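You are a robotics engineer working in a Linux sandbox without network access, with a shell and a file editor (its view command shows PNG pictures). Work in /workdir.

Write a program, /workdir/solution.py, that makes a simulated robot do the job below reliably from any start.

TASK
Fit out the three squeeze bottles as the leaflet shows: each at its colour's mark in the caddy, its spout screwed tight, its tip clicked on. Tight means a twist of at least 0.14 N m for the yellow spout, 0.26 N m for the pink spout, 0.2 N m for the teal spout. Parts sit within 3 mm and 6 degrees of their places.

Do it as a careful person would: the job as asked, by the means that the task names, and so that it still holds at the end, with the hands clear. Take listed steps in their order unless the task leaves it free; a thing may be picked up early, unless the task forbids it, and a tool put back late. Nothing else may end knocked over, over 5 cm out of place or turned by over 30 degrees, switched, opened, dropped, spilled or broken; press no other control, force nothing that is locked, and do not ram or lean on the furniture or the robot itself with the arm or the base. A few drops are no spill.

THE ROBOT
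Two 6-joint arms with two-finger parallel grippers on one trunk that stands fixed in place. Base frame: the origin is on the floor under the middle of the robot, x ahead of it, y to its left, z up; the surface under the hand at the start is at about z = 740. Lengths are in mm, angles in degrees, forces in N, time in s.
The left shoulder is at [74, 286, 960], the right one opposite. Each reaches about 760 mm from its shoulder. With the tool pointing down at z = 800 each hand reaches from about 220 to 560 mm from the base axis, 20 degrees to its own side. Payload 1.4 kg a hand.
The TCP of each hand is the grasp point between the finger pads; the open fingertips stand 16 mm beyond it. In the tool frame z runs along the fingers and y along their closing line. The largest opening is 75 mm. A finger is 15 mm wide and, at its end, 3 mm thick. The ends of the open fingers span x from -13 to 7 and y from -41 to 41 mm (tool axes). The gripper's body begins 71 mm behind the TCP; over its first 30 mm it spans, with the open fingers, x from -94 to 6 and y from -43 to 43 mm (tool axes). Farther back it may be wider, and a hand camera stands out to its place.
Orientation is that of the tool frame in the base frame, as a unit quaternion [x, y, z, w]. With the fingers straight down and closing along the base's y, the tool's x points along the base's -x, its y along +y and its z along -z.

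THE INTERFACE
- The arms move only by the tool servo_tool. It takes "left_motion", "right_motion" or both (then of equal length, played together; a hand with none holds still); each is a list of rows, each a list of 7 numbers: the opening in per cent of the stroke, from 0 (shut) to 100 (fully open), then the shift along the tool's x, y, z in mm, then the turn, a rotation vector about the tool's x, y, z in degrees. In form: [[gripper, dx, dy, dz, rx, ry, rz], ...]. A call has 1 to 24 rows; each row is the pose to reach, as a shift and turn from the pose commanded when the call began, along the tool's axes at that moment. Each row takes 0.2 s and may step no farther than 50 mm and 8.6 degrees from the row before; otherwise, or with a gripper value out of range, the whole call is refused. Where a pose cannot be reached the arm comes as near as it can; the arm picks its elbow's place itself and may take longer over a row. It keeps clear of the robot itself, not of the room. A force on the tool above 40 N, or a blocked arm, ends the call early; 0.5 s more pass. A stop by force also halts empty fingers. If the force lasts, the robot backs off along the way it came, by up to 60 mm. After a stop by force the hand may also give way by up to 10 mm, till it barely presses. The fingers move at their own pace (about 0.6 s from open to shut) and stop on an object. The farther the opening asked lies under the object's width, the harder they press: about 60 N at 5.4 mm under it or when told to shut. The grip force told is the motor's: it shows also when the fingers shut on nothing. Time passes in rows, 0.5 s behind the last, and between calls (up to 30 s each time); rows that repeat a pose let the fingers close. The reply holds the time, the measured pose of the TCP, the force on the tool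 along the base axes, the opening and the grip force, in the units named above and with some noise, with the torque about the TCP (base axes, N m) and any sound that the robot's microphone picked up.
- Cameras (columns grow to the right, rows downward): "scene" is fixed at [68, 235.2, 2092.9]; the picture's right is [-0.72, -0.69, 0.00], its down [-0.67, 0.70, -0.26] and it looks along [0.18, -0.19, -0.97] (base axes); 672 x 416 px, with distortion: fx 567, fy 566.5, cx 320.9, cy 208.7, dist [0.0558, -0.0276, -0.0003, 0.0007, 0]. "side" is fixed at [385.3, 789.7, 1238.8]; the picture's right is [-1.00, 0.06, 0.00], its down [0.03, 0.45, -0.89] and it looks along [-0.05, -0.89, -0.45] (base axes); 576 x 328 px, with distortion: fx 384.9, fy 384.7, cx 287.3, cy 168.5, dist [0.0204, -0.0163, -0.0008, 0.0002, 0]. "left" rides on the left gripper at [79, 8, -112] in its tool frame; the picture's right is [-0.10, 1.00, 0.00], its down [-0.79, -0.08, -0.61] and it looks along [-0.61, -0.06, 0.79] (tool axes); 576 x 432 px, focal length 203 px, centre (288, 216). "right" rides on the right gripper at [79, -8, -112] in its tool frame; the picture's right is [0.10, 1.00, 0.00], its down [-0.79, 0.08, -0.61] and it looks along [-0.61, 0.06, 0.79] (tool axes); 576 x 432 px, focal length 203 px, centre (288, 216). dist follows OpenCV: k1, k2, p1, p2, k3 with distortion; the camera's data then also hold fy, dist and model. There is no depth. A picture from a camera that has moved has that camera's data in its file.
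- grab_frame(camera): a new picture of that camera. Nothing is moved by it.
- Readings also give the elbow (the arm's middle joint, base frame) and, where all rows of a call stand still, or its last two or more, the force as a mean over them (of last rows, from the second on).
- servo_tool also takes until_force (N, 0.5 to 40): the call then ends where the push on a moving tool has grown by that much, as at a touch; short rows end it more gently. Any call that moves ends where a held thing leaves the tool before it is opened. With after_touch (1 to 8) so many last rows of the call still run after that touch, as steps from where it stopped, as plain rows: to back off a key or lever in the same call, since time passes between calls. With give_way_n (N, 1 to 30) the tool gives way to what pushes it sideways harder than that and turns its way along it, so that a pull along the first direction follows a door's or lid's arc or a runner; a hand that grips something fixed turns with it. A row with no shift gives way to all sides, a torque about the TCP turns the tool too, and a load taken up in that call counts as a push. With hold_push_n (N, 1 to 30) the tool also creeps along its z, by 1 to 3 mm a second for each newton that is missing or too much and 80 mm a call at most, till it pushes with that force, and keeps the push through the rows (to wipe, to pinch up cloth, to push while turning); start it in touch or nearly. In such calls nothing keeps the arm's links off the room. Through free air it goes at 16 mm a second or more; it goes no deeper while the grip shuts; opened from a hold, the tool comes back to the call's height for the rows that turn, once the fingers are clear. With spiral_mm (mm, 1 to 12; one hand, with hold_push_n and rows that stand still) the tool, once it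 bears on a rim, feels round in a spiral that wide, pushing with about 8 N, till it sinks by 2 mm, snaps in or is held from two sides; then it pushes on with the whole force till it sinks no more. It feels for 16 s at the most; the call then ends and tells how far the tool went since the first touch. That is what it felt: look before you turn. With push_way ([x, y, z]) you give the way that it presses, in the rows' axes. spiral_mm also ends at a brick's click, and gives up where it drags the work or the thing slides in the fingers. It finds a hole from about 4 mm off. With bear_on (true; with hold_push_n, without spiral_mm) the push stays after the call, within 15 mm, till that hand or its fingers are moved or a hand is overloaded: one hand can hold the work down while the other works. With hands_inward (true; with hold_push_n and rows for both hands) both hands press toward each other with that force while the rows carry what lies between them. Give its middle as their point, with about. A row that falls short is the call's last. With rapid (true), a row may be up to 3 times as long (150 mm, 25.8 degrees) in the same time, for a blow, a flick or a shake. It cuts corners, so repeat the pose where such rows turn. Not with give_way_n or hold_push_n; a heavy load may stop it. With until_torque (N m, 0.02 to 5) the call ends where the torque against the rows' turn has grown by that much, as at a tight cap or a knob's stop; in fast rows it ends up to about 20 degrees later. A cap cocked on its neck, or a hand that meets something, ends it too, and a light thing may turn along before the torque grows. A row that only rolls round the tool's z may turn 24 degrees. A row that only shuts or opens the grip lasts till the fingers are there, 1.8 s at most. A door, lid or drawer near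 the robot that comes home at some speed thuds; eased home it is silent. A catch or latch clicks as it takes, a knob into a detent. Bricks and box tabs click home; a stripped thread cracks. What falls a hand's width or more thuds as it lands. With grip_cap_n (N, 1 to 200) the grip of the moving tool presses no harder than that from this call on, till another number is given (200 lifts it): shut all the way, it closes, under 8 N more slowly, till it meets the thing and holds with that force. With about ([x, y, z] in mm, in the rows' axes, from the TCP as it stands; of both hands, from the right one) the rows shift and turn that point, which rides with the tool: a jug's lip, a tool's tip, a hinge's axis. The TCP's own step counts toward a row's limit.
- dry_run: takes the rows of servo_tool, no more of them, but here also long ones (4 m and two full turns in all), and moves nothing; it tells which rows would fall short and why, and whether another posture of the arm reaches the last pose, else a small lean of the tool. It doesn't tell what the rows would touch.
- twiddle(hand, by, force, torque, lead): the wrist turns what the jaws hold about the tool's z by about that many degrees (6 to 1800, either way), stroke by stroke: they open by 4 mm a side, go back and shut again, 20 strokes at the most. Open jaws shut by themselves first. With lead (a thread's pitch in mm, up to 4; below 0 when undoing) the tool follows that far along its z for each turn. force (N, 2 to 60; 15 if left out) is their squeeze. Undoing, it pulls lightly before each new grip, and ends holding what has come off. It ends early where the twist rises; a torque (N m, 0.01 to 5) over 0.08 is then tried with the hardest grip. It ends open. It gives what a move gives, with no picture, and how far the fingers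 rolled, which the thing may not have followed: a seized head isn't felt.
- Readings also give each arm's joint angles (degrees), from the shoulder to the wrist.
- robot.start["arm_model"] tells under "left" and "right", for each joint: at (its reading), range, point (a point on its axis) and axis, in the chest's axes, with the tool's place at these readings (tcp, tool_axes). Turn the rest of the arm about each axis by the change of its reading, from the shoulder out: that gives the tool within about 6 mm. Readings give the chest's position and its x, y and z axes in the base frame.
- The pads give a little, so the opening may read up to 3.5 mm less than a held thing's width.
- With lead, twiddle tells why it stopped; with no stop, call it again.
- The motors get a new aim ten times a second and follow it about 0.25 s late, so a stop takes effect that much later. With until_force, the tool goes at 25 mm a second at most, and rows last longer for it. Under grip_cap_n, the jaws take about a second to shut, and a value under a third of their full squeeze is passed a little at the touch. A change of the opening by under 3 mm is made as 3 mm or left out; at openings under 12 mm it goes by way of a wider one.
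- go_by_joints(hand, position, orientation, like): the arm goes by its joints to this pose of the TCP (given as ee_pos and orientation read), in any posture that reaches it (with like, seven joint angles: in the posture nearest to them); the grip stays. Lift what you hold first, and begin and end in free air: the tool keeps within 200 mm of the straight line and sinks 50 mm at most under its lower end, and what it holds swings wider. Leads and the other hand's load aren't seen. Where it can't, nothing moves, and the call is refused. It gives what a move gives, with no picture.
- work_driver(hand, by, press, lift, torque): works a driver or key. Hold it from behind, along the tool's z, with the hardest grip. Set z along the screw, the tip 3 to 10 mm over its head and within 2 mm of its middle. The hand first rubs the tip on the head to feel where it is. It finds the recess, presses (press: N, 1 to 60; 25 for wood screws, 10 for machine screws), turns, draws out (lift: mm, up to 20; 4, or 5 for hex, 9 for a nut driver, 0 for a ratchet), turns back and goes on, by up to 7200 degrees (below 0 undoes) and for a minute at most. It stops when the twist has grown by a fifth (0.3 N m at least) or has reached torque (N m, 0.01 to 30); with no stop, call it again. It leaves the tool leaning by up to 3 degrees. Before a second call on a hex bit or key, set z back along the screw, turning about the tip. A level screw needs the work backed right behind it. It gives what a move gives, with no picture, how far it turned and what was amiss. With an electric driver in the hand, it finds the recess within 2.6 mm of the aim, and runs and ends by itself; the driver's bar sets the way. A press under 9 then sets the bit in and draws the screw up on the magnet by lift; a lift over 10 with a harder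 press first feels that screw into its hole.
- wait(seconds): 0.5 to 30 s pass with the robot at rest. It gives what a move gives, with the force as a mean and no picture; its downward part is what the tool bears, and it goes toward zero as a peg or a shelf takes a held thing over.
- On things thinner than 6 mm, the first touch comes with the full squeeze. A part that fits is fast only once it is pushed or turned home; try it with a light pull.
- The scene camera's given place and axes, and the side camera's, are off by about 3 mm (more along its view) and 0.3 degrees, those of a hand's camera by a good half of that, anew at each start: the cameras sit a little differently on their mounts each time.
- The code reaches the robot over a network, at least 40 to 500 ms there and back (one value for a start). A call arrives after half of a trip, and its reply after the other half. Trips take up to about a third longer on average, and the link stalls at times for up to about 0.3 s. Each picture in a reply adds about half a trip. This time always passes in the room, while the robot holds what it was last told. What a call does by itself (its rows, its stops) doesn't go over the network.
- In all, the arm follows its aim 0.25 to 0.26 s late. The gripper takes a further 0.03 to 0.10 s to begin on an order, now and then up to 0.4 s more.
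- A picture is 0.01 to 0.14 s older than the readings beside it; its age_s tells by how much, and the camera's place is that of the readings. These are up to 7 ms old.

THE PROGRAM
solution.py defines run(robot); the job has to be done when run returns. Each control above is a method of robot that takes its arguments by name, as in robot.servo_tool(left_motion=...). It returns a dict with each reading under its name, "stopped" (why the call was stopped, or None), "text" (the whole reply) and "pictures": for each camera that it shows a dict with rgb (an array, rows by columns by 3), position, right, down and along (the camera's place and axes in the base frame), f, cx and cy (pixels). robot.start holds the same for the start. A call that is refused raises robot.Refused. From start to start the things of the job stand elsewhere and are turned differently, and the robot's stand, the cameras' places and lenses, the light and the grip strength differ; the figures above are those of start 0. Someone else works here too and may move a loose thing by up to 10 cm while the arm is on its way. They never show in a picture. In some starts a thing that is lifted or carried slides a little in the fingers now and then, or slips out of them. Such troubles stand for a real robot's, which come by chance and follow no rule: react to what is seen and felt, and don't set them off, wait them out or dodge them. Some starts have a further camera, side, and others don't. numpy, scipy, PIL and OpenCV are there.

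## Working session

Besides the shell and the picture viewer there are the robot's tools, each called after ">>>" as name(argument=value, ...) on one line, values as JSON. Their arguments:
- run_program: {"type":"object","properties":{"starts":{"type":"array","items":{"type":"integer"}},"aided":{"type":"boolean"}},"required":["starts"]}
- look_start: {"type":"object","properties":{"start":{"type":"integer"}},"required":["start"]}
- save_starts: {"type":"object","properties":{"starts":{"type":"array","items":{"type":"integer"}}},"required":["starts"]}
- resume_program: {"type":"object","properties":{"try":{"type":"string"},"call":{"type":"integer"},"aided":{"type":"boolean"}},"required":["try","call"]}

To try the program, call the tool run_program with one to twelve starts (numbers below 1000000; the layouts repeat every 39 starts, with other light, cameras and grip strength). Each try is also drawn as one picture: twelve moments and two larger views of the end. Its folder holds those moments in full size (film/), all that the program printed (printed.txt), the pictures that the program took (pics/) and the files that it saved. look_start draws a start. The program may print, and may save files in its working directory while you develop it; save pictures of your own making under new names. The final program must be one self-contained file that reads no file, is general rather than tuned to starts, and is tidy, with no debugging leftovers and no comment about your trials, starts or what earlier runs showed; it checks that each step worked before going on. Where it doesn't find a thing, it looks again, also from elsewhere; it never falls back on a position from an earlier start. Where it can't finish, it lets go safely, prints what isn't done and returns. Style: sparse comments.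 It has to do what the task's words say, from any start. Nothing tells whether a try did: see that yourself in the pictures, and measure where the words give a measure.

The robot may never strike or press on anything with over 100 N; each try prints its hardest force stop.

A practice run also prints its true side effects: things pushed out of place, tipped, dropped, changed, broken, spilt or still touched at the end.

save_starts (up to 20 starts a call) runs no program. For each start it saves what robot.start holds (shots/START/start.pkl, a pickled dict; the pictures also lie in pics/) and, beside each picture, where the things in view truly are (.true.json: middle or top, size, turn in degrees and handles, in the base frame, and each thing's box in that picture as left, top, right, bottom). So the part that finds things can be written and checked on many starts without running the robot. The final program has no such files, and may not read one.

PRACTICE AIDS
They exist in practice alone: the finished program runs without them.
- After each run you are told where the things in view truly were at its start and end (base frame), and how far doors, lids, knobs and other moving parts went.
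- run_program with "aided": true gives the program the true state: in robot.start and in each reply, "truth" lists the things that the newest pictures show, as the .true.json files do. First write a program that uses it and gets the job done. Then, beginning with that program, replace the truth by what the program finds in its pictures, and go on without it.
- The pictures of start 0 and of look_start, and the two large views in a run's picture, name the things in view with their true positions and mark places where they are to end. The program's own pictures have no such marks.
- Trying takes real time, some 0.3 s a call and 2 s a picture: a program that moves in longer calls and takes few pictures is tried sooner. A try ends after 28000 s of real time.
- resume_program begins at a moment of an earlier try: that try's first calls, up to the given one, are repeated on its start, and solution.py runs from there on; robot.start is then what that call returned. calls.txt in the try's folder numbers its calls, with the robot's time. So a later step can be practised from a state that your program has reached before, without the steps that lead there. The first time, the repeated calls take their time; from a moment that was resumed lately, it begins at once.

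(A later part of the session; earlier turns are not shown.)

View /workdir/v1.png

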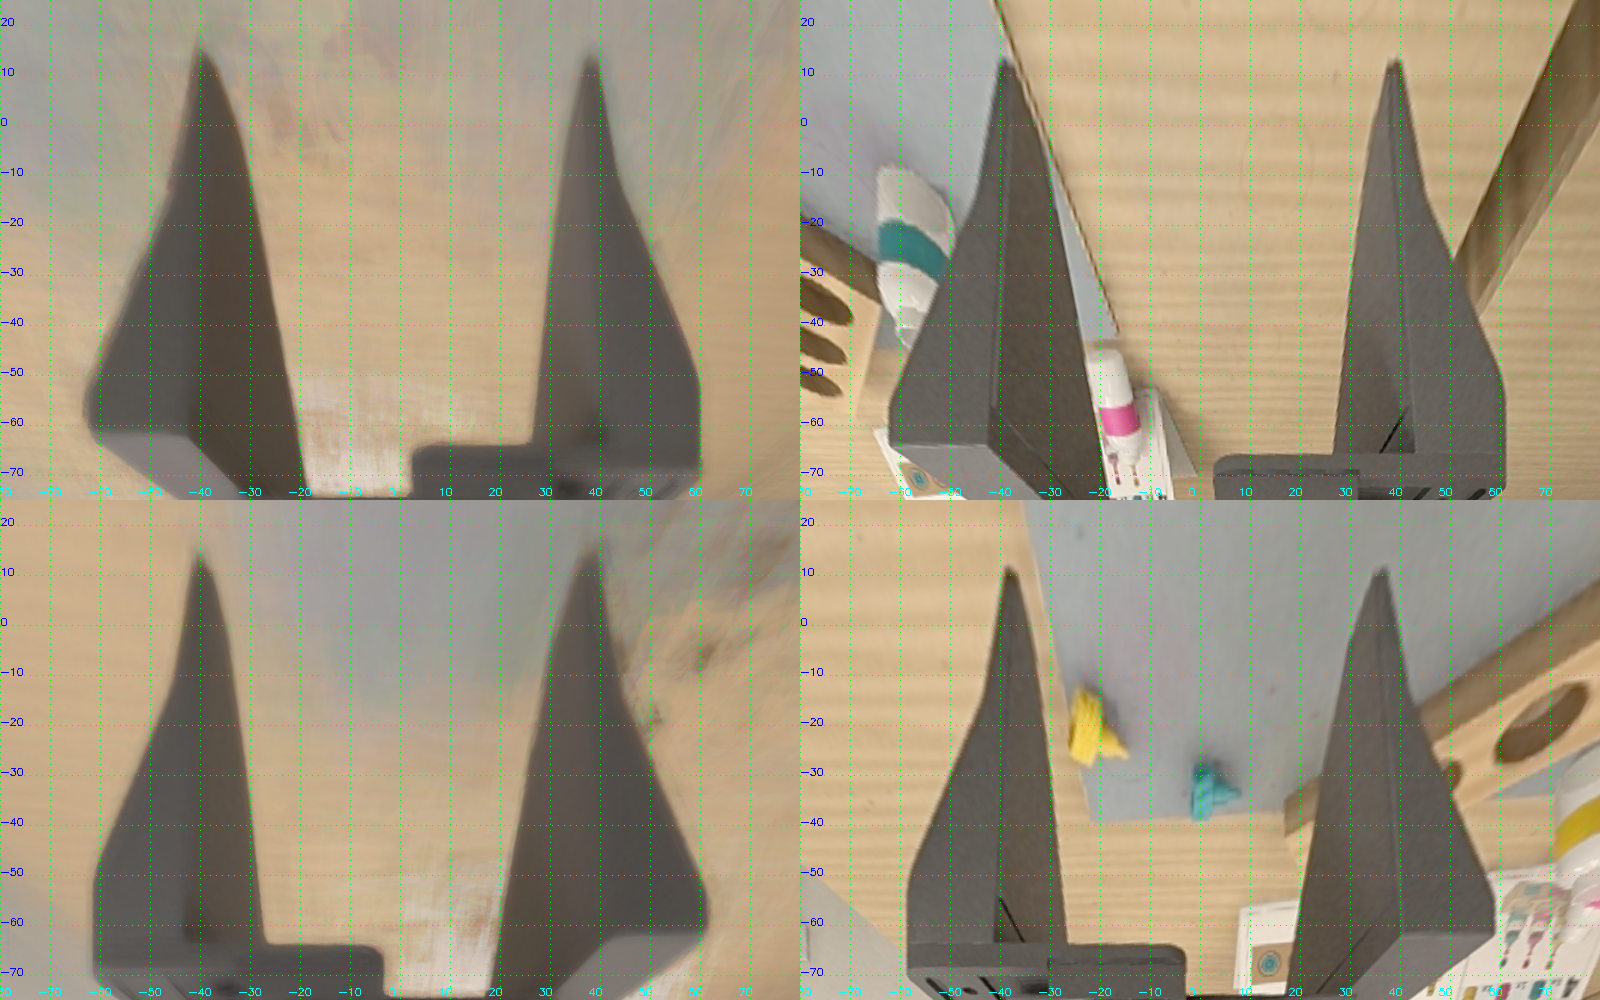

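```bash
cd /workdir; ls; ls dev dev/src runs; cat dev/src/a_geometry.py
```

```text
dev
k0.py
mont.py
pics
runs
shots
solution.py
start0
tab.py
v1.png
v2.png
v3.png
dev:
cal.pkl
kin.py
src
t0.py
t1.py
t10.py
t11.py
t2.py
t3.py
t4.py
t5.py
t6.py
t7.py
t8.py
t9.py
v0.py
x1.py
x2.py
x3.py
x_base.py

dev/src:
a_geometry.py

runs:
003_start0
004_start0
004_start39
005_start22
005_start28
005_start35
005_start7
006_start0
"""Fits out three squeeze bottles: bottles into the caddy, spouts screwed on, tips clicked on."""
import itertools

import cv2
import numpy as np
from scipy.spatial.transform import Rotation

rad, norm = np.radians, np.linalg.norm

# ---------------------------------------------------------------- geometry

UP = np.array([0.0, 0.0, 1.0])
DOWN = np.diag([-1.0, 1.0, -1.0])


def unit(v):
    return v / norm(v)


def cross(a, b):
    return a[..., [1, 2, 0]] * b[..., [2, 0, 1]] - a[..., [2, 0, 1]] * b[..., [1, 2, 0]]


def rot(v):
    t = norm(v)
    if t < 1e-12:
        return np.eye(3)
    k = np.array([[0, -v[2], v[1]], [v[2], 0, -v[0]], [-v[1], v[0], 0]]) / t
    return np.eye(3) + np.sin(t) * k + (1 - np.cos(t)) * k @ k


def rotvec(R):
    return Rotation.from_matrix(R).as_rotvec()


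def rx(a):
    c, s = np.cos(a), np.sin(a)
    return np.array([[1, 0, 0], [0, c, -s], [0, s, c]])


def ry(a):
    c, s = np.cos(a), np.sin(a)
    return np.array([[c, 0, s], [0, 1, 0], [-s, 0, c]])


def rz(a):
    c, s = np.cos(a), np.sin(a)
    return np.array([[c, -s, 0], [s, c, 0], [0, 0, 1]])


def pose(R, p):
    T = np.eye(4)
    T[:3, :3], T[:3, 3] = R, p
    return T


def inv(T):
    return pose(T[:3, :3].T, -T[:3, :3].T @ T[:3, 3])


def apply(T, P):
    return np.asarray(P, float) @ T[:3, :3].T + T[:3, 3]


def local(T, P):
    return (P - T[:3, 3]) @ T[:3, :3]


def shifted(T, d):
    return pose(T[:3, :3], T[:3, 3] + d)


def angle(u, v):
    return np.degrees(np.arccos(np.clip(u @ v, -1, 1)))


def direction(tilt, heading):
    return rz(rad(heading)) @ ry(rad(tilt)) @ UP


def frame(axis):
    """Axes with z along axis and y level."""
    return rz(np.arctan2(axis[1], axis[0])) @ ry(np.arccos(np.clip(axis[2], -1, 1)))


def attitude(heading, lean=0.0):
    """Tool axes: the camera stands behind the heading and sinks with a positive lean."""
    return rz(rad(heading)) @ ry(-rad(lean)) @ DOWN


def circle(n):
    t = np.arange(n) * 2 * np.pi / n
    return np.c_[np.cos(t), np.sin(t), np.zeros(n)]


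def rectangle(a, b, z=0.0):
    return np.array([[a, -b, z], [a, b, z], [-a, b, z], [-a, -b, z]], float)


def grid(*axes):
    return np.stack(np.meshgrid(*axes, indexing='ij'), -1).reshape(-1, len(axes)).astype(float)


def box_distance(P, T, half):
    q = np.abs(local(T, P)) - half
    return norm(np.maximum(q, 0), axis=1) + np.minimum(q.max(1), 0)


# ---------------------------------------------------------------- arm kinematics

SIDE = {'left': 1.0, 'right': -1.0}
UPPER_ARM, FOREARM, WRIST_DROP = 264.0, np.array([245.0, 0.0, 60.0]), 74.0
TCP_FROM_KNUCKLE = np.array([44.0, 0.0, 166.3])
LOW = rad([-148, -88, -88, -178, -88, -118])
HIGH = rad([148, 118, 85, -2, 88, 118])


def arm_base(hand):
    return np.array([60.0, 300.0 * SIDE[hand], 960.0])


def chain(hand, a):
    """A point on each joint's axis, those axes and the tool's pose, for the joint angles a."""
    R1 = rz(a[0])
    R4 = R1 @ ry(a[1] + a[2] + a[3])
    R5 = R4 @ rx(a[4])
    R = R5 @ rz(a[5]) @ DOWN
    base = arm_base(hand)
    shoulder = base + 20 * R1[:, 0]
    elbow = shoulder + UPPER_ARM * (R1 @ ry(a[1]))[:, 2]
    wrist = elbow + R1 @ ry(a[1] + a[2]) @ FOREARM
    knuckle = wrist - WRIST_DROP * R4[:, 2]
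    return (np.array([base, shoulder, elbow, wrist, knuckle, knuckle]),
            np.array([UP, R1[:, 1], R1[:, 1], R1[:, 1], R4[:, 0], R5[:, 2]]),
            pose(R, knuckle + R @ TCP_FROM_KNUCKLE))


def fk(hand, a):
    return chain(hand, a)[2]


def jacobian(hand, a, point):
    origins, axes, _ = chain(hand, a)
    return np.vstack([cross(axes, point - origins).T, axes.T])


def ik(hand, T):
    """Elbow-up joint angles for a tool pose; None where it is too far or too near."""
    w = T[:3, 3] - T[:3, :3] @ TCP_FROM_KNUCKLE - arm_base(hand)
    yaw = np.arctan2(w[1], w[0])
    M = rz(-yaw) @ T[:3, :3] @ DOWN
    pitch = np.arctan2(M[0, 2], M[2, 2])
    r = np.hypot(w[0], w[1]) - 20 + WRIST_DROP * np.sin(pitch)
    z = w[2] + WRIST_DROP * np.cos(pitch)
    d, fore = np.hypot(r, z), norm(FOREARM)
    if not 60 < d < UPPER_ARM + fore - 0.5:
        return None
    upper = np.arctan2(r, z) - np.arccos((UPPER_ARM ** 2 + d * d - fore ** 2) / (2 * UPPER_ARM * d))
    lower = np.arctan2(FOREARM[2], FOREARM[0]) - np.arctan2(z - UPPER_ARM * np.cos(upper), r - UPPER_ARM * np.sin(upper))
    return np.array([yaw, upper, lower - upper, pitch - lower,
                     np.arcsin(np.clip(-M[1, 2], -1, 1)), np.arctan2(M[1, 0], M[1, 1])])


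def leeway(a):
    """Degrees left to the nearest joint limit or to the stretched elbow."""
    if a is None:
        return -1.0
    return np.degrees(min((a - LOW).min(), (HIGH - a).min(), a[2] + rad(62)))
```

```bash
cd /workdir; cat dev/x_base.py; cat dev/kin.py; cat solution.py | tail -40; cat tab.py
```

```text
import pickle
np.set_printoptions(precision=2, suppress=True, linewidth=170)
LOG = []
def read(r, h):
    return pose(Rotation.from_quat(r[h + '_orientation']).as_matrix(), r[h + '_ee_pos'])
def tool(p, lean=0, head=0, roll=0):
    return pose(rz(np.radians(head)) @ ry(-np.radians(lean)) @ DOWN @ rz(np.radians(roll)), p)
class X:
    def __init__(s, robot):
        s.robot = robot; s.r = robot.start
        s.cmd = {h: read(s.r, h) for h in SIDE}; s.g = {h: 100 for h in SIDE}
        LOG.append(('start', None, robot.start))
    def call(s, name, **k):
        r = getattr(s.robot, name)(**k)
        if 'left_ee_pos' in r: s.r = r
        LOG.append((name, dict(k, cmd=dict(s.cmd)), r))
        return r
    def rows(s, h, Ts, g=None, **k):
        if g is not None: s.g[h] = g
        for i in range(0, len(Ts), 24):
            part = Ts[i:i + 24]
            rows = []
            for T in part:
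                D = inv(s.cmd[h]) @ T
                rows.append([s.g[h], *map(float, D[:3, 3]), *map(float, np.degrees(rotvec(D[:3, :3])))])
            s.cmd[h] = part[-1]
            r = s.call('servo_tool', **{h + '_motion': rows}, **k)
            if r['stopped']: print('STOPPED', r['stopped']); break
        return r
    def line(s, h, T, step=40, hold=0, **k):
        A = s.cmd[h]; w = rotvec(A[:3, :3].T @ T[:3, :3]); d = T[:3, 3] - A[:3, 3]
        n = int(max(1, np.ceil(np.linalg.norm(d) / step), np.ceil(np.degrees(np.linalg.norm(w)) / 8)))
        return s.rows(h, [pose(A[:3, :3] @ rot(w * i / n), A[:3, 3] + d * i / n) for i in range(1, n + 1)] + [T] * hold, **k)
    def err(s, h):
        M = read(s.r, h); C = s.cmd[h]
        a = ik(h, C)
        return np.r_[M[:3, 3] - C[:3, 3], np.degrees(rotvec(M[:3, :3] @ C[:3, :3].T))], np.degrees(angles_read(h, s.r[h + '_joint angles']) - a) if a is not None else None
    def save(s):
        pickle.dump(LOG, open('log.pkl', 'wb'))
def jpath(h, a, b):
    for n in range(1, 200):
        Ts = [fk(h, a + (b - a) * i / n) for i in range(n + 1)]
        if all(np.linalg.norm(A[:3, 3] - B[:3, 3]) < 45 and np.linalg.norm(rotvec(A[:3, :3].T @ B[:3, :3])) < np.radians(8.3) for A, B in zip(Ts, Ts[1:])):
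            return Ts[1:]
PARK = {h: np.radians([40 * SIDE[h], 0, 0, -10, 0, 0]) for h in SIDE}
def truth(r, name):
    return next(t for t in r['truth'] if t['name'] == name)
import numpy as np
from scipy.spatial.transform import Rotation

DOWN = np.diag([-1.0, 1.0, -1.0])
SIDE = {'left': 1.0, 'right': -1.0}
UPPER, FORE, FORE_BEND = 264.0, np.hypot(245.0, 60.0), np.arctan2(60.0, 245.0)
WRIST_DROP, TCP_FROM_WRIST = 74.0, np.array([44.0, 0.0, 166.3])
LOW = np.radians([-148, -88, -88, -178, -88, -118])
HIGH = np.radians([148, 118, 85, -2, 88, 118])


def rot(v):
    v = np.asarray(v, float)
    t = np.sqrt(v @ v)
    if t < 1e-12:
        return np.eye(3)
    k = np.array([[0, -v[2], v[1]], [v[2], 0, -v[0]], [-v[1], v[0], 0]]) / t
    return np.eye(3) + np.sin(t) * k + (1 - np.cos(t)) * k @ k


def rotvec(R):
    return Rotation.from_matrix(R).as_rotvec()


def rx(a):
    c, s = np.cos(a), np.sin(a)
    return np.array([[1, 0, 0], [0, c, -s], [0, s, c]])


def ry(a):
    c, s = np.cos(a), np.sin(a)
    return np.array([[c, 0, s], [0, 1, 0], [-s, 0, c]])


def rz(a):
    c, s = np.cos(a), np.sin(a)
    return np.array([[c, -s, 0], [s, c, 0], [0, 0, 1]])


def pose(R, p):
    T = np.eye(4)
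    T[:3, :3], T[:3, 3] = R, p
    return T


def inv(T):
    return pose(T[:3, :3].T, -T[:3, :3].T @ T[:3, 3])


def chain(hand, a):
    """Joint points, joint axes and the tool pose for the angles a."""
    R1 = rz(a[0])
    base = np.array([60.0, 300.0 * SIDE[hand], 960.0])
    shoulder = base + R1 @ [20.0, 0, 0]
    elbow = shoulder + R1 @ ry(a[1]) @ [0, 0, UPPER]
    wrist = elbow + R1 @ ry(a[1] + a[2]) @ [245.0, 0, 60.0]
    R4 = R1 @ ry(a[1] + a[2] + a[3])
    knuckle = wrist + R4 @ [0, 0, -WRIST_DROP]
    R5 = R4 @ rx(a[4])
    R = R5 @ rz(a[5]) @ DOWN
    points = np.array([base, shoulder, elbow, wrist, knuckle, knuckle])
    axes = np.array([[0, 0, 1.0], R1[:, 1], R1[:, 1], R1[:, 1], R4[:, 0], R5[:, 2]])
    return points, axes, pose(R, knuckle + R @ TCP_FROM_WRIST)


def fk(hand, a):
    return chain(hand, a)[2]


def ik(hand, T):
    """Elbow-up joint angles for a tool pose, or None where it is out of reach."""
    R = T[:3, :3]
    w = T[:3, 3] - R @ TCP_FROM_WRIST - [60.0, 300.0 * SIDE[hand], 960.0]
    a1 = np.arctan2(w[1], w[0])
    M = rz(-a1) @ R @ DOWN
    a5 = np.arcsin(np.clip(-M[1, 2], -1, 1))
    pitch = np.arctan2(M[0, 2], M[2, 2])
    a6 = np.arctan2(M[1, 0], M[1, 1])
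    r = np.hypot(w[0], w[1]) - 20.0 + WRIST_DROP * np.sin(pitch)
    z = w[2] + WRIST_DROP * np.cos(pitch)
    d = np.hypot(r, z)
    if not 60 < d < UPPER + FORE - 0.5:
        return None
    a2 = np.arctan2(r, z) - np.arccos((UPPER ** 2 + d * d - FORE ** 2) / (2 * UPPER * d))
    a23 = FORE_BEND - np.arctan2(z - UPPER * np.cos(a2), r - UPPER * np.sin(a2))
    return np.array([a1, a2, a23 - a2, pitch - a23, a5, a6])


def angles_read(hand, q):
    s = SIDE[hand]
    return np.radians([-s * q[0], q[1], q[3] - 90, q[4] - 90, s * (q[5] - 90), s * q[6]])


def margin(a):
    return -1.0 if a is None else float(min((a - LOW).min(), (HIGH - a).min()))
                D = inv(s.cmd[h]) @ T
                rows.append([s.g[h], *map(float, D[:3, 3]), *map(float, np.degrees(rotvec(D[:3, :3])))])
            s.cmd[h] = part[-1]
            r = s.call('servo_tool', **{h + '_motion': rows}, **k)
            if r['stopped']: print('STOPPED', r['stopped']); break
        return r
    def line(s, h, T, step=40, hold=0, **k):
        A = s.cmd[h]; w = rotvec(A[:3, :3].T @ T[:3, :3]); d = T[:3, 3] - A[:3, 3]
        n = int(max(1, np.ceil(np.linalg.norm(d) / step), np.ceil(np.degrees(np.linalg.norm(w)) / 8)))
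        return s.rows(h, [pose(A[:3, :3] @ rot(w * i / n), A[:3, 3] + d * i / n) for i in range(1, n + 1)] + [T] * hold, **k)
    def err(s, h):
        M = read(s.r, h); C = s.cmd[h]
        a = ik(h, C)
        return np.r_[M[:3, 3] - C[:3, 3], np.degrees(rotvec(M[:3, :3] @ C[:3, :3].T))], np.degrees(angles_read(h, s.r[h + '_joint angles']) - a) if a is not None else None
    def save(s):
        pickle.dump(LOG, open('log.pkl', 'wb'))
def jpath(h, a, b):
    for n in range(1, 200):
        Ts = [fk(h, a + (b - a) * i / n) for i in range(n + 1)]
        if all(np.linalg.norm(A[:3, 3] - B[:3, 3]) < 45 and np.linalg.norm(rotvec(A[:3, :3].T @ B[:3, :3])) < np.radians(8.3) for A, B in zip(Ts, Ts[1:])):
            return Ts[1:]
PARK = {h: np.radians([40 * SIDE[h], 0, 0, -10, 0, 0]) for h in SIDE}
def truth(r, name):
    return next(t for t in r['truth'] if t['name'] == name)
def run(robot):
    x = X(robot); h = 'left'
    c = robot.start['pictures']['side']
    def goto(h, a, hold=3, g=None):
        x.rows(h, jpath(h, ik(h, x.cmd[h]), a) + [fk(h, a)] * hold, g=g)
        if any('out of reach' in k for k in x.r): print('SHORT', x.r['text'][-300:])
    try:
        z = c['down'] / np.linalg.norm(c['down']); xx = c['right'] - z * (z @ c['right']); xx /= np.linalg.norm(xx)
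        R = np.array([xx, np.cross(z, xx), z]).T
        p = c['position'] + 520 * c['along'] + 70 * z
        for roll, g in [(0, 100), (90, 100), (90, 0), (-90, 100)]:
            T = pose(R @ rz(np.radians(roll)), p); a = ik(h, T); print(p, roll, margin(a))
            if margin(a) < 0.02: continue
            goto(h, a, g=g, hold=5); x.call('grab_frame', camera='side')
    finally:
        x.save()
import json,glob,pickle
for s in range(40):
    th={}
    for f in glob.glob(f'shots/{s}/pics/*.true.json'):
        for t in json.load(open(f))['things']: th[t['name']]=t
    d=pickle.load(open(f'shots/{s}/start.pkl','rb'))
    def f(n):
        t=th.get(n)
        if not t: return 'NONE'
        return '%4d %4d %3d y%4d t%3d'%(*t['centre'],t['yaw'],t['tilt'])
    print(s,'side' if 'side' in d['pictures'] else '','caddy',f('bottle caddy'),th['bottle caddy']['size'],'board',f('bottle board'),th['bottle board']['size'],'leaf',f('bottle leaflet'), 'chest',d['chest position'], [n for n in th if not any(k in n for k in ['bottle','spout','tip'])])
    for k in ['squeeze bottle','spout','tip']:
        print('    ',k[:5].ljust(5),' | '.join(f(c+' '+k) for c in ['yellow','pink','teal']), th['pink '+k]['size'])
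```

```bash
cd /workdir; python tab.py | cut -c1-170 | head -64; cat dev/v0.py; ls start0/pics; cat start0/pics/000_left.json
```

```text
0 side caddy  400  -40 767 y -90 t  0 [200.0, 72.0, 36.0] board  365  -40 744 y -90 t  0 [560.0, 200.0, 9.0] leaf  666  -72 873 y-105 t  0 chest [0.2, -0.0, 960.1] []
     squee  454  122 801 y-151 t  0 |  406  293 761 y 179 t 90 |  318  195 801 y -54 t  0 [43.0, 43.0, 105.0]
     spout  427 -355 752 y-172 t118 |  291 -210 765 y -63 t 90 |  431 -196 765 y  67 t 90 [32.0, 32.0, 42.0]
     tip    343  -88 755 y  38 t 90 |  267   32 755 y  21 t 90 |  287  -63 755 y  59 t 90 [13.0, 13.0, 19.0]
1 side caddy  511   56 767 y  70 t  0 [200.0, 72.0, 36.0] board  415   60 744 y -90 t  0 [560.0, 200.0, 9.0] leaf  737   55 873 y -87 t  0 chest [-0.0, -0.1, 960.0] []
     squee  474  229 801 y-117 t  0 |  572  355 762 y -84 t 90 |  353  293 801 y-141 t  0 [43.0, 43.0, 105.0]
     spout  460 -190 765 y -14 t 90 |  336 -163 765 y  12 t 90 |  448 -119 765 y  11 t 90 [32.0, 32.0, 42.0]
     tip    420  -18 755 y  12 t 90 |  420  148 755 y -22 t 90 |  305   98 746 y-175 t 88 [13.0, 13.0, 19.0]
2 side caddy  500   60 767 y -90 t  0 [200.0, 72.0, 36.0] board  465   60 744 y -90 t  0 [560.0, 200.0, 9.0] leaf NONE chest [0.2, -0.1, 960.0] []
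     squee  456  230 801 y-117 t  0 |  543  309 801 y 134 t  0 |  302  309 761 y  91 t 90 [43.0, 43.0, 105.0]
     spout  458 -187 765 y-141 t 90 |  401 -108 765 y 103 t 90 |  549 -115 765 y 108 t 90 [32.0, 32.0, 42.0]
     tip    405  -10 758 y -90 t  0 |  405  184 755 y  32 t 90 |  421   45 755 y -58 t 90 [13.0, 13.0, 19.0]
3 side caddy  520   58 767 y 127 t  0 [200.0, 72.0, 36.0] board  465   60 744 y -90 t  0 [560.0, 200.0, 9.0] leaf NONE chest [0.1, -0.1, 959.9] []
     squee  542  209 801 y  84 t  0 |  619  317 784 y -18 t 57 |  452  226 801 y  85 t  0 [43.0, 43.0, 105.0]
     spout  487 -194 765 y -30 t 90 |  347 -191 752 y  52 t118 |  530 -105 765 y  -3 t 90 [32.0, 32.0, 42.0]
     tip    336   15 746 y-137 t 88 |  401  159 755 y  -6 t 90 |  357  114 750 y-153 t127 [13.0, 13.0, 19.0]
4 side caddy  443  -59 767 y  99 t  0 [200.0, 72.0, 36.0] board  364 -100 744 y -91 t  0 [560.0, 200.0, 9.0] leaf  663  -62 873 y -78 t  0 chest [0.0, 0.1, 960.0] []
     squee  413  108 801 y-112 t  0 |  441  170 801 y-180 t  0 |  347  238 761 y  -2 t 90 [43.0, 43.0, 105.0]
     spout  440 -374 765 y  59 t 90 |  243 -321 752 y   5 t118 |  453 -258 765 y  33 t 90 [32.0, 32.0, 42.0]
     tip    350 -150 755 y  21 t 88 |  254  -26 746 y   3 t 90 |  313 -122 755 y -66 t 90 [13.0, 13.0, 19.0]
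5 side caddy  451  -12 767 y -86 t  0 [200.0, 72.0, 36.0] board  415  -40 744 y -90 t  0 [560.0, 200.0, 9.0] leaf NONE chest [0.2, -0.0, 959.9] []
     squee  390  134 801 y  45 t  0 |  433  297 761 y 180 t 90 |  321  304 761 y-178 t 90 [43.0, 43.0, 105.0]
     spout  427 -284 765 y 114 t 90 |  319 -200 765 y   7 t 90 |  435 -198 765 y  35 t 90 [32.0, 32.0, 42.0]
     tip    324 -110 755 y 101 t 88 |  304   10 746 y  59 t 90 |  372  -70 755 y  -5 t 90 [13.0, 13.0, 19.0]
6 side caddy  457  125 767 y 116 t  0 [200.0, 72.0, 36.0] board  363  103 744 y -91 t  0 [560.0, 200.0, 9.0] leaf  684   57 873 y -80 t  0 chest [0.1, -0.2, 960.1] []
     squee  410  267 801 y -91 t  0 |  385  336 801 y-144 t  0 |  310  287 801 y  87 t  0 [43.0, 43.0, 105.0]
     spout  345 -228 752 y  43 t118 |  282  -57 765 y-147 t 90 |  347  -13 765 y 149 t 90 [32.0, 32.0, 42.0]
     tip    287   49 755 y-168 t 90 |  244  219 746 y 179 t 90 |  318   65 755 y -28 t 90 [13.0, 13.0, 19.0]
7 side caddy  390   85 767 y -95 t  0 [200.0, 72.0, 36.0] board  356   88 744 y -95 t  0 [560.0, 200.0, 9.0] leaf NONE chest [0.0, -0.1, 960.1] []
     squee  437  242 801 y 164 t  0 |  474  341 801 y  69 t  0 |  290  303 801 y -15 t  0 [43.0, 43.0, 105.0]
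     spout  319 -194 756 y 141 t 90 |  256  -97 765 y  39 t 90 |  441  -58 765 y  20 t 90 [32.0, 32.0, 42.0]
     tip    306   58 755 y  75 t 90 |  248  151 749 y-154 t180 |  270  126 755 y  31 t 90 [13.0, 13.0, 19.0]
8 side caddy  468  -70 767 y -76 t  0 [200.0, 72.0, 36.0] board  415  -40 744 y -90 t  0 [560.0, 200.0, 9.0] leaf NONE chest [-0.0, 0.0, 959.9] []
     squee  485  142 801 y-114 t  0 |  576  237 778 y 120 t 67 |  409  202 801 y  34 t  0 [43.0, 43.0, 105.0]
     spout  501 -308 765 y 144 t 90 |  353 -231 765 y  16 t 90 |  468 -226 765 y 119 t 90 [32.0, 32.0, 42.0]
     tip    355 -110 758 y -90 t  0 |  386   18 755 y-167 t 90 |  325  -68 755 y -88 t 90 [13.0, 13.0, 19.0]
9 side caddy  488   43 767 y -89 t  0 [200.0, 72.0, 36.0] board  453   42 744 y -89 t  0 [560.0, 200.0, 9.0] leaf  723  150 873 y -85 t  0 chest [0.1, 0.1, 960.0] []
     squee  540  223 801 y  55 t  0 |  489  320 801 y  81 t  0 |  379  261 801 y 104 t  0 [43.0, 43.0, 105.0]
     spout  454 -208 765 y  58 t 90 |  399 -159 765 y   1 t 90 |  469 -109 765 y -64 t 90 [32.0, 32.0, 42.0]
     tip    359  -20 755 y   5 t 90 |  385  152 755 y  46 t 90 |  386   19 755 y  58 t 90 [13.0, 13.0, 19.0]
10 side caddy  435   40 767 y  -3 t  0 [200.0, 72.0, 36.0] board  365   10 744 y -90 t  0 [560.0, 200.0, 9.0] leaf  685  -52 873 y -86 t  0 chest [-0.1, -0.0, 960.0] []
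     squee  404  159 801 y 151 t  0 |  419  264 801 y -41 t  0 |  344  253 801 y-149 t  0 [43.0, 43.0, 105.0]
     spout  372 -233 765 y 165 t 90 |  289 -150 765 y  12 t 90 |  445  -96 765 y -83 t 90 [32.0, 32.0, 42.0]
     tip    249   -6 746 y 157 t 88 |  299   92 755 y  30 t 90 |  304   61 755 y   8 t 90 [13.0, 13.0, 19.0]
11 side caddy  400  -40 767 y -90 t  0 [200.0, 72.0, 36.0] board  365  -40 744 y -90 t  0 [560.0, 200.0, 9.0] leaf  681   15 873 y-101 t  0 chest [0.0, 0.2, 960.0] []
     squee  370  104 801 y -89 t  0 |  397  175 801 y  79 t  0 |  305  195 801 y 127 t  0 [43.0, 43.0, 105.0]
     spout  354 -351 752 y-123 t118 |  316 -265 765 y -16 t 90 |  468 -216 756 y 119 t 90 [32.0, 32.0, 42.0]
     tip    274 -105 755 y -73 t 88 |  306   86 755 y  36 t 88 |  309   -4 755 y -40 t 90 [13.0, 13.0, 19.0]
12 side caddy  500  -40 767 y -90 t  0 [200.0, 72.0, 36.0] board  465  -40 744 y -90 t  0 [560.0, 200.0, 9.0] leaf NONE chest [0.2, 0.0, 959.9] []
     squee  535  123 801 y  78 t  0 |  505  298 761 y 179 t 90 |  301  147 761 y  93 t 90 [43.0, 43.0, 105.0]
     spout  507 -353 752 y 116 t118 |  387 -274 765 y  94 t 90 |  543 -219 765 y  34 t 90 [32.0, 32.0, 42.0]
     tip    433  -78 755 y  64 t 90 |  374  -24 755 y  36 t 90 |  375  -57 755 y  94 t 90 [13.0, 13.0, 19.0]
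13 side caddy  408  -10 767 y -72 t  0 [200.0, 72.0, 36.0] board  360   -7 744 y -88 t  0 [560.0, 200.0, 9.0] leaf  669   28 873 y-110 t  0 chest [-0.1, 0.1, 960.0] []
     squee  510  139 761 y -90 t 90 |  336  192 801 y 120 t  0 |  265  180 801 y  99 t  0 [43.0, 43.0, 105.0]
     spout  359 -354 752 y  92 t118 |  310 -222 765 y  93 t 90 |  393 -194 765 y 122 t 90 [32.0, 32.0, 42.0]
     tip    311  -78 755 y -55 t 90 |  291   85 755 y 137 t 90 |  267  -25 755 y -64 t 90 [13.0, 13.0, 19.0]
14 side caddy  439   70 767 y -88 t  0 [200.0, 72.0, 36.0] board  404   69 744 y -88 t  0 [560.0, 200.0, 9.0] leaf  722  -46 873 y -80 t  0 chest [-0.0, -0.0, 960.2] []
     squee  425  227 801 y-143 t  0 |  386  401 761 y-178 t 90 |  326  280 801 y 171 t  0 [43.0, 43.0, 105.0]
     spout  430 -242 752 y -92 t118 |  337  -95 765 y -65 t 90 |  515  -77 755 y -73 t 92 [32.0, 32.0, 42.0]
     tip    368   31 755 y -18 t 88 |  348  115 755 y  23 t 90 |  316   63 755 y  84 t 90 [13.0, 13.0, 19.0]
15 side caddy  422   51 767 y -89 t  0 [200.0, 72.0, 36.0] board  365   60 744 y -90 t  0 [560.0, 200.0, 9.0] leaf NONE chest [0.0, -0.1, 960.1] []
     squee  455  209 801 y-138 t  0 |  442  334 801 y 103 t  0 |  267  259 801 y  24 t  0 [43.0, 43.0, 105.0]
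     spout  350 -256 752 y 134 t118 |  304  -70 765 y  63 t 90 |  425 -153 765 y  11 t 90 [32.0, 32.0, 42.0]
     tip    256  -17 750 y-156 t 56 |  342  161 755 y -59 t 88 |  274   36 755 y  -3 t 90 [13.0, 13.0, 19.0]
from kin import *
import cv2,pickle
np.set_printoptions(precision=2,suppress=True,linewidth=170)
class Shot:
    def __init__(s,p):
        s.rgb=p['rgb'];I=cv2.GaussianBlur(p['rgb'].astype(np.float32),(0,0),0.6)
        R,G,B=I[...,0],I[...,1],I[...,2]
        s.maps={'gm':2*G-R-B,'br':B-R,'red':R.copy()}
        U,_,V=np.linalg.svd(np.array([p['right'],p['down'],p['along']]).T)
        s.T=pose(U@V,p['position']);s.T0=s.T.copy();s.f=p['f'];s.c=np.array([p['cx'],p['cy']])
        dark=(I.max(2)<75)&(I.max(2)-I.min(2)<22)
        dark=cv2.morphologyEx(dark.astype(np.uint8),cv2.MORPH_OPEN,np.ones((3,3)))
        s.blocked=cv2.dilate(dark,np.ones((7,7)))
    def proj(s,P,T=None):
        T=s.T if T is None else T
        c=(P-T[:3,3])@T[:3,:3]
        return s.c+s.f*c[:,:2]/np.maximum(c[:,2:],1),c[:,2]
def seg(A,B,out,n):
    t=(np.arange(n)+.5)/n
    A,B=np.array(A,float),np.array(B,float)
    return A+t[:,None]*(B-A),np.tile((B-A)/np.linalg.norm(B-A),(n,1)),np.tile(out,(n,1))
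def rect(a,b,z,step):
    o=[seg([a,-b,z],[a,b,z],[1,0,0],int(2*b/step)),seg([-a,-b,z],[-a,b,z],[-1,0,0],int(2*b/step)),seg([-a,b,z],[a,b,z],[0,1,0],int(2*a/step)),seg([-a,-b,z],[a,-b,z],[0,-1,0],int(2*a/step))]
    return [np.vstack(k) for k in zip(*o)]
def ring(c,r,n,sign):
    t=np.arange(n)*2*np.pi/n;e=np.c_[np.cos(t),np.sin(t),0*t]
    return [np.array(c)+r*e,np.c_[-e[:,1],e[:,0],0*t],sign*e]
def place(T,m): return m[0]@T[:3,:3].T+T[:3,3],m[1]@T[:3,:3].T,m[2]@T[:3,:3].T
def edges(s,m,key,W,thr):
    P,Tn,O=m
    uv,d=s.proj(P);t=s.proj(P+Tn*.1)[0]-uv;o=s.proj(P+O*.1)[0]-uv
    n=np.c_[t[:,1],-t[:,0]];n/=np.linalg.norm(n,axis=1,keepdims=True)+1e-9;n*=np.sign((n*o).sum(1))[:,None]
    ss=np.arange(-W-1,W+1.01,.5)
    xy=(uv[:,None]+ss[None,:,None]*n[:,None]).astype(np.float32)
    v=cv2.remap(s.maps[key],xy[...,0],xy[...,1],cv2.INTER_LINEAR,borderMode=cv2.BORDER_REPLICATE)
    b=cv2.remap(s.blocked,xy[...,0],xy[...,1],cv2.INTER_NEAREST,borderValue=1)
    g=v[:,:-4]-v[:,4:]
    sc=g*(b[:,2:-2]==0)*np.exp(-.5*(ss[2:-2]/W)**2)
    k=sc[:,1:-1].argmax(1)+1;i=np.arange(len(P))
    a,c,e=g[i,k-1],g[i,k],g[i,k+1]
    ok=(d>20)&(sc[i,k]>thr)&(c>=a)&(c>=e)
    off=ss[2:-2][k]+.25*(a-e)/np.minimum(a-2*c+e,-1e-6)
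    return P[ok],(uv+off[:,None]*n)[ok],n[ok],ok
def fit(s,models,Ws=(20,12,8,4,3,2.5)):
    for W in Ws:
        E=[edges(s,m,key,W,thr) for m,key,thr in models]
        P,q,n=[np.vstack([e[j] for e in E]) for j in range(3)]
        for it in range(4):
            r=((s.proj(P)[0]-q)*n).sum(1)
            J=np.zeros((len(P),6))
            for j in range(6):
                dx=np.zeros(6);dx[j]=1e-2 if j<3 else 1e-4
                J[:,j]=(((s.proj(P,s.T@pose(rot(dx[3:]),dx[:3]))[0]-q)*n).sum(1)-r)/dx[j]
            w=1/(1+(r/(W/6))**2)**2/(W/6)**2
            D=inv(s.T0)@s.T;x=np.r_[D[:3,3],rotvec(D[:3,:3])];Pr=np.diag(1/np.r_[[8]*3,[.05]*3]**2)*4
            H=J.T@(J*w[:,None])+Pr
            dx=-np.linalg.solve(H,J.T@(w*r)+Pr@x)
            s.T=s.T@pose(rot(dx[3:]),dx[:3])
    s.cov=np.linalg.inv(H);s.E=E
    return r,[len(e[0]) for e in E]
def truth(r,name):
    return next(t for t in r['truth'] if t['name']==name)
def flat(t): return pose(rz(np.radians(t['yaw'])),t['centre'][:2]+[0])
def show(s,models):
    im=cv2.resize(s.rgb[:,:,::-1],None,fx=1,fy=1)
    for m,_,_ in models:
        uv,d=s.proj(m[0])
        for u in uv[d>20]: cv2.circle(im,(int(round(u[0])),int(round(u[1]))),0,(0,255,0),-1)
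    return im
000_left.json
000_left.png
000_right.json
000_right.png
000_scene.json
000_scene.png
000_side.json
000_side.png
{"position": [186.7, 64.5, 1088.7], "right": [0.1073, 0.9942, -0.0014], "down": [0.776, -0.0829, 0.6252], "along": [0.6215, -0.0682, -0.7805], "f": 203.4, "cx": 288.0, "cy": 216.0, "age_s": 0.029}Exception ignored on flushing sys.stdout:
BrokenPipeError: [Errno 32] Broken pipe
```

View /workdir/start0/pics/000_side.png

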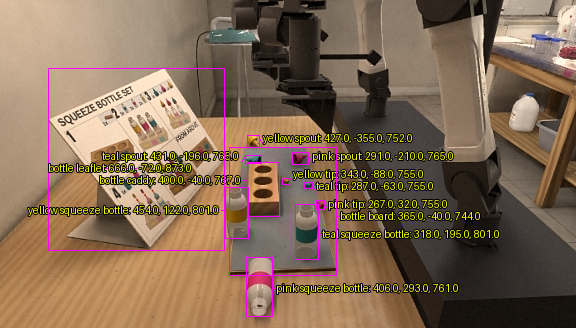

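View /workdir/start0/pics/000_left.png

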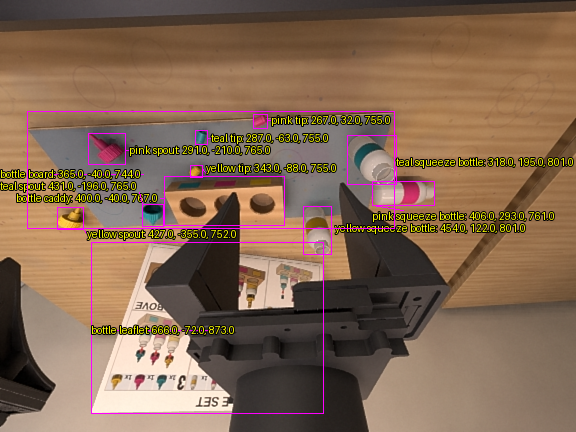

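```bash
cd /workdir/dev; python - <<'E'
import pickle,numpy as np
L=pickle.load(open('../runs/005_start7/log.pkl','rb'))
print(len(L),[l[0] for l in L][:20])
r=[l for l in L if l[0]=='servo_tool'][3][2]
for k,v in r.items():
    if k not in('pictures','truth'): print(k,repr(v)[:400])
g=[l for l in L if l[0]=='grab_frame'][2][2]
print(g.keys()); p=list(g['pictures'].values())[0]; print({k:v for k,v in p.items() if k!='rgb'})
print(g['truth'][0])
E
cat t8.py | head -60; cat ../runs/005_start7/printed.txt | tail -12 | cut -c1-600; ls ../runs/005_start7
```

```text
175 ['start', 'servo_tool', 'servo_tool', 'grab_frame', 'servo_tool', 'grab_frame', 'servo_tool', 'grab_frame', 'servo_tool', 'grab_frame', 'servo_tool', 'grab_frame', 'servo_tool', 'grab_frame', 'servo_tool', 'grab_frame', 'servo_tool', 'grab_frame', 'servo_tool', 'grab_frame']
stopped None
text "time_s: 13.7\nleft_ee_pos: [257.7, 468.1, 1033.7]\nleft_orientation: [-0.336, 0.939, 0.028, 0.063]\nleft_wrist_force: [0.9, -0.5, -1.3]\nleft_mean force: [-0.12, -0.17, -1.29]\nleft_ft_torque: [0.03, 0.04, -0.05]\nleft_gripper_width: 74.9\nleft_gripper_force: 0.0\nleft_joint angles: [-39.9, 0.8, 0.0, 90.7, 80.6, 90.6, -0.6]\nleft_elbow: [77.9, 315.1, 1224.1]\nright_ee_pos: [319.3, 6.2, 932.6]\nri
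time_s 13.7
left_ee_pos [257.7, 468.1, 1033.7]
left_orientation [-0.336, 0.939, 0.028, 0.063]
left_wrist_force [0.9, -0.5, -1.3]
left_mean force [-0.12, -0.17, -1.29]
left_ft_torque [0.03, 0.04, -0.05]
left_gripper_width 74.9
left_gripper_force 0.0
left_joint angles [-39.9, 0.8, 0.0, 90.7, 80.6, 90.6, -0.6]
left_elbow [77.9, 315.1, 1224.1]
right_ee_pos [319.3, 6.2, 932.6]
right_orientation [-0.399, 0.917, -0.002, 0.006]
right_wrist_force [-3.5, -2.5, -0.6]
right_mean force [-3.27, -3.27, -1.46]
right_ft_torque [0.01, -0.01, 0.05]
right_gripper_width 74.9
right_gripper_force 0.1
right_joint angles [49.7, 40.4, 0.0, 60.6, 78.5, 90.6, 2.6]
right_elbow [184.0, -153.9, 1160.9]
right joints allow a turn about the tool's z of [120.0, -120.0]
chest position [0.0, -0.1, 960.1]
chest axes [[1.0, 0.0, 0.0], [0.0, 1.0, 0.0], [0.0, 0.0, 1.0]]
dict_keys(['stopped', 'text', 'taken', 'truth', 'pictures'])
{'position': array([ 270.7,  -56.2, 1044.3]), 'right': array([-0.7955,  0.6059, -0.0108]), 'down': array([0.4703, 0.6285, 0.6195]), 'along': array([ 0.3822,  0.4877, -0.7849]), 'f': 203.4, 'cx': 288.0, 'cy': 216.0, 'age_s': 0.024}
{'name': 'bottle caddy', 'centre': [390.0, 85.0, 767.0], 'size': [200.0, 72.0, 36.0], 'yaw': -95.0, 'tilt': 0, 'foot_top_z': [749.0, 785.0]}
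from v0 import *
L=pickle.load(open('../runs/006_start0/log.pkl','rb'));out=[]
for n,k,r in L:
    if 'left_ee_pos' in r: last=r
    if n!='grab_frame': continue
    p=r['pictures']['side'];s=Shot(p);Tm=pose(Rotation.from_quat(last['left_orientation']).as_matrix(),last['left_ee_pos'])
    i=len(out)
    a,b=np.meshgrid(np.arange(-130,130,.5),np.arange(-260,40,.5))
    P=np.c_[a.ravel(),0*a.ravel(),b.ravel()] if i==0 else np.c_[0*a.ravel(),a.ravel(),b.ravel()]
    uv=s.proj(P@Tm[:3,:3].T+Tm[:3,3])[0].astype(np.float32).reshape(*a.shape,2)
    im=cv2.remap(p['rgb'][:,:,::-1],uv[...,0],uv[...,1],cv2.INTER_CUBIC);im=(255*(im/255.)**.6).astype(np.uint8).copy()
    for v in range(-120,130,20):
        im[::4,int((v+130)*2)]=(0,255,0);cv2.putText(im,str(v),(int((v+130)*2)-12,595),0,.35,(255,0,0))
    for v in range(-240,40,20):
        im[int((v+260)*2),::4]=(0,255,0);cv2.putText(im,str(v),(0,int((v+260)*2)),0,.35,(255,0,0))
    out.append(im)
cv2.imwrite('../v1.png',np.hstack(out))
0 [ 0.92  1.12  1.72  1.92  2.22  1.52  0.52 -0.48 -0.78 -1.08]
1 [ 1.   1.   1.1  1.2  1.5  1.4  1.4  0.3  0.2 -0.3]
2 [ 0.61  1.21  1.61  2.21  2.21  2.21  1.41  0.31 -0.09 -0.29]
3 [ 0.07  0.37  0.77  0.97  1.37  1.37  0.77 -0.53 -0.53 -0.73]
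4 [ 0.11  0.61  1.31  1.61  2.01  1.31  0.61  0.01 -0.59 -0.99]
5 [ 0.46  1.16  1.46  1.56  1.96  1.36  0.76 -0.24 -0.44 -1.04]
calls.txt
film
film.png
log.pkl
pics
printed.txt
solution.py
```

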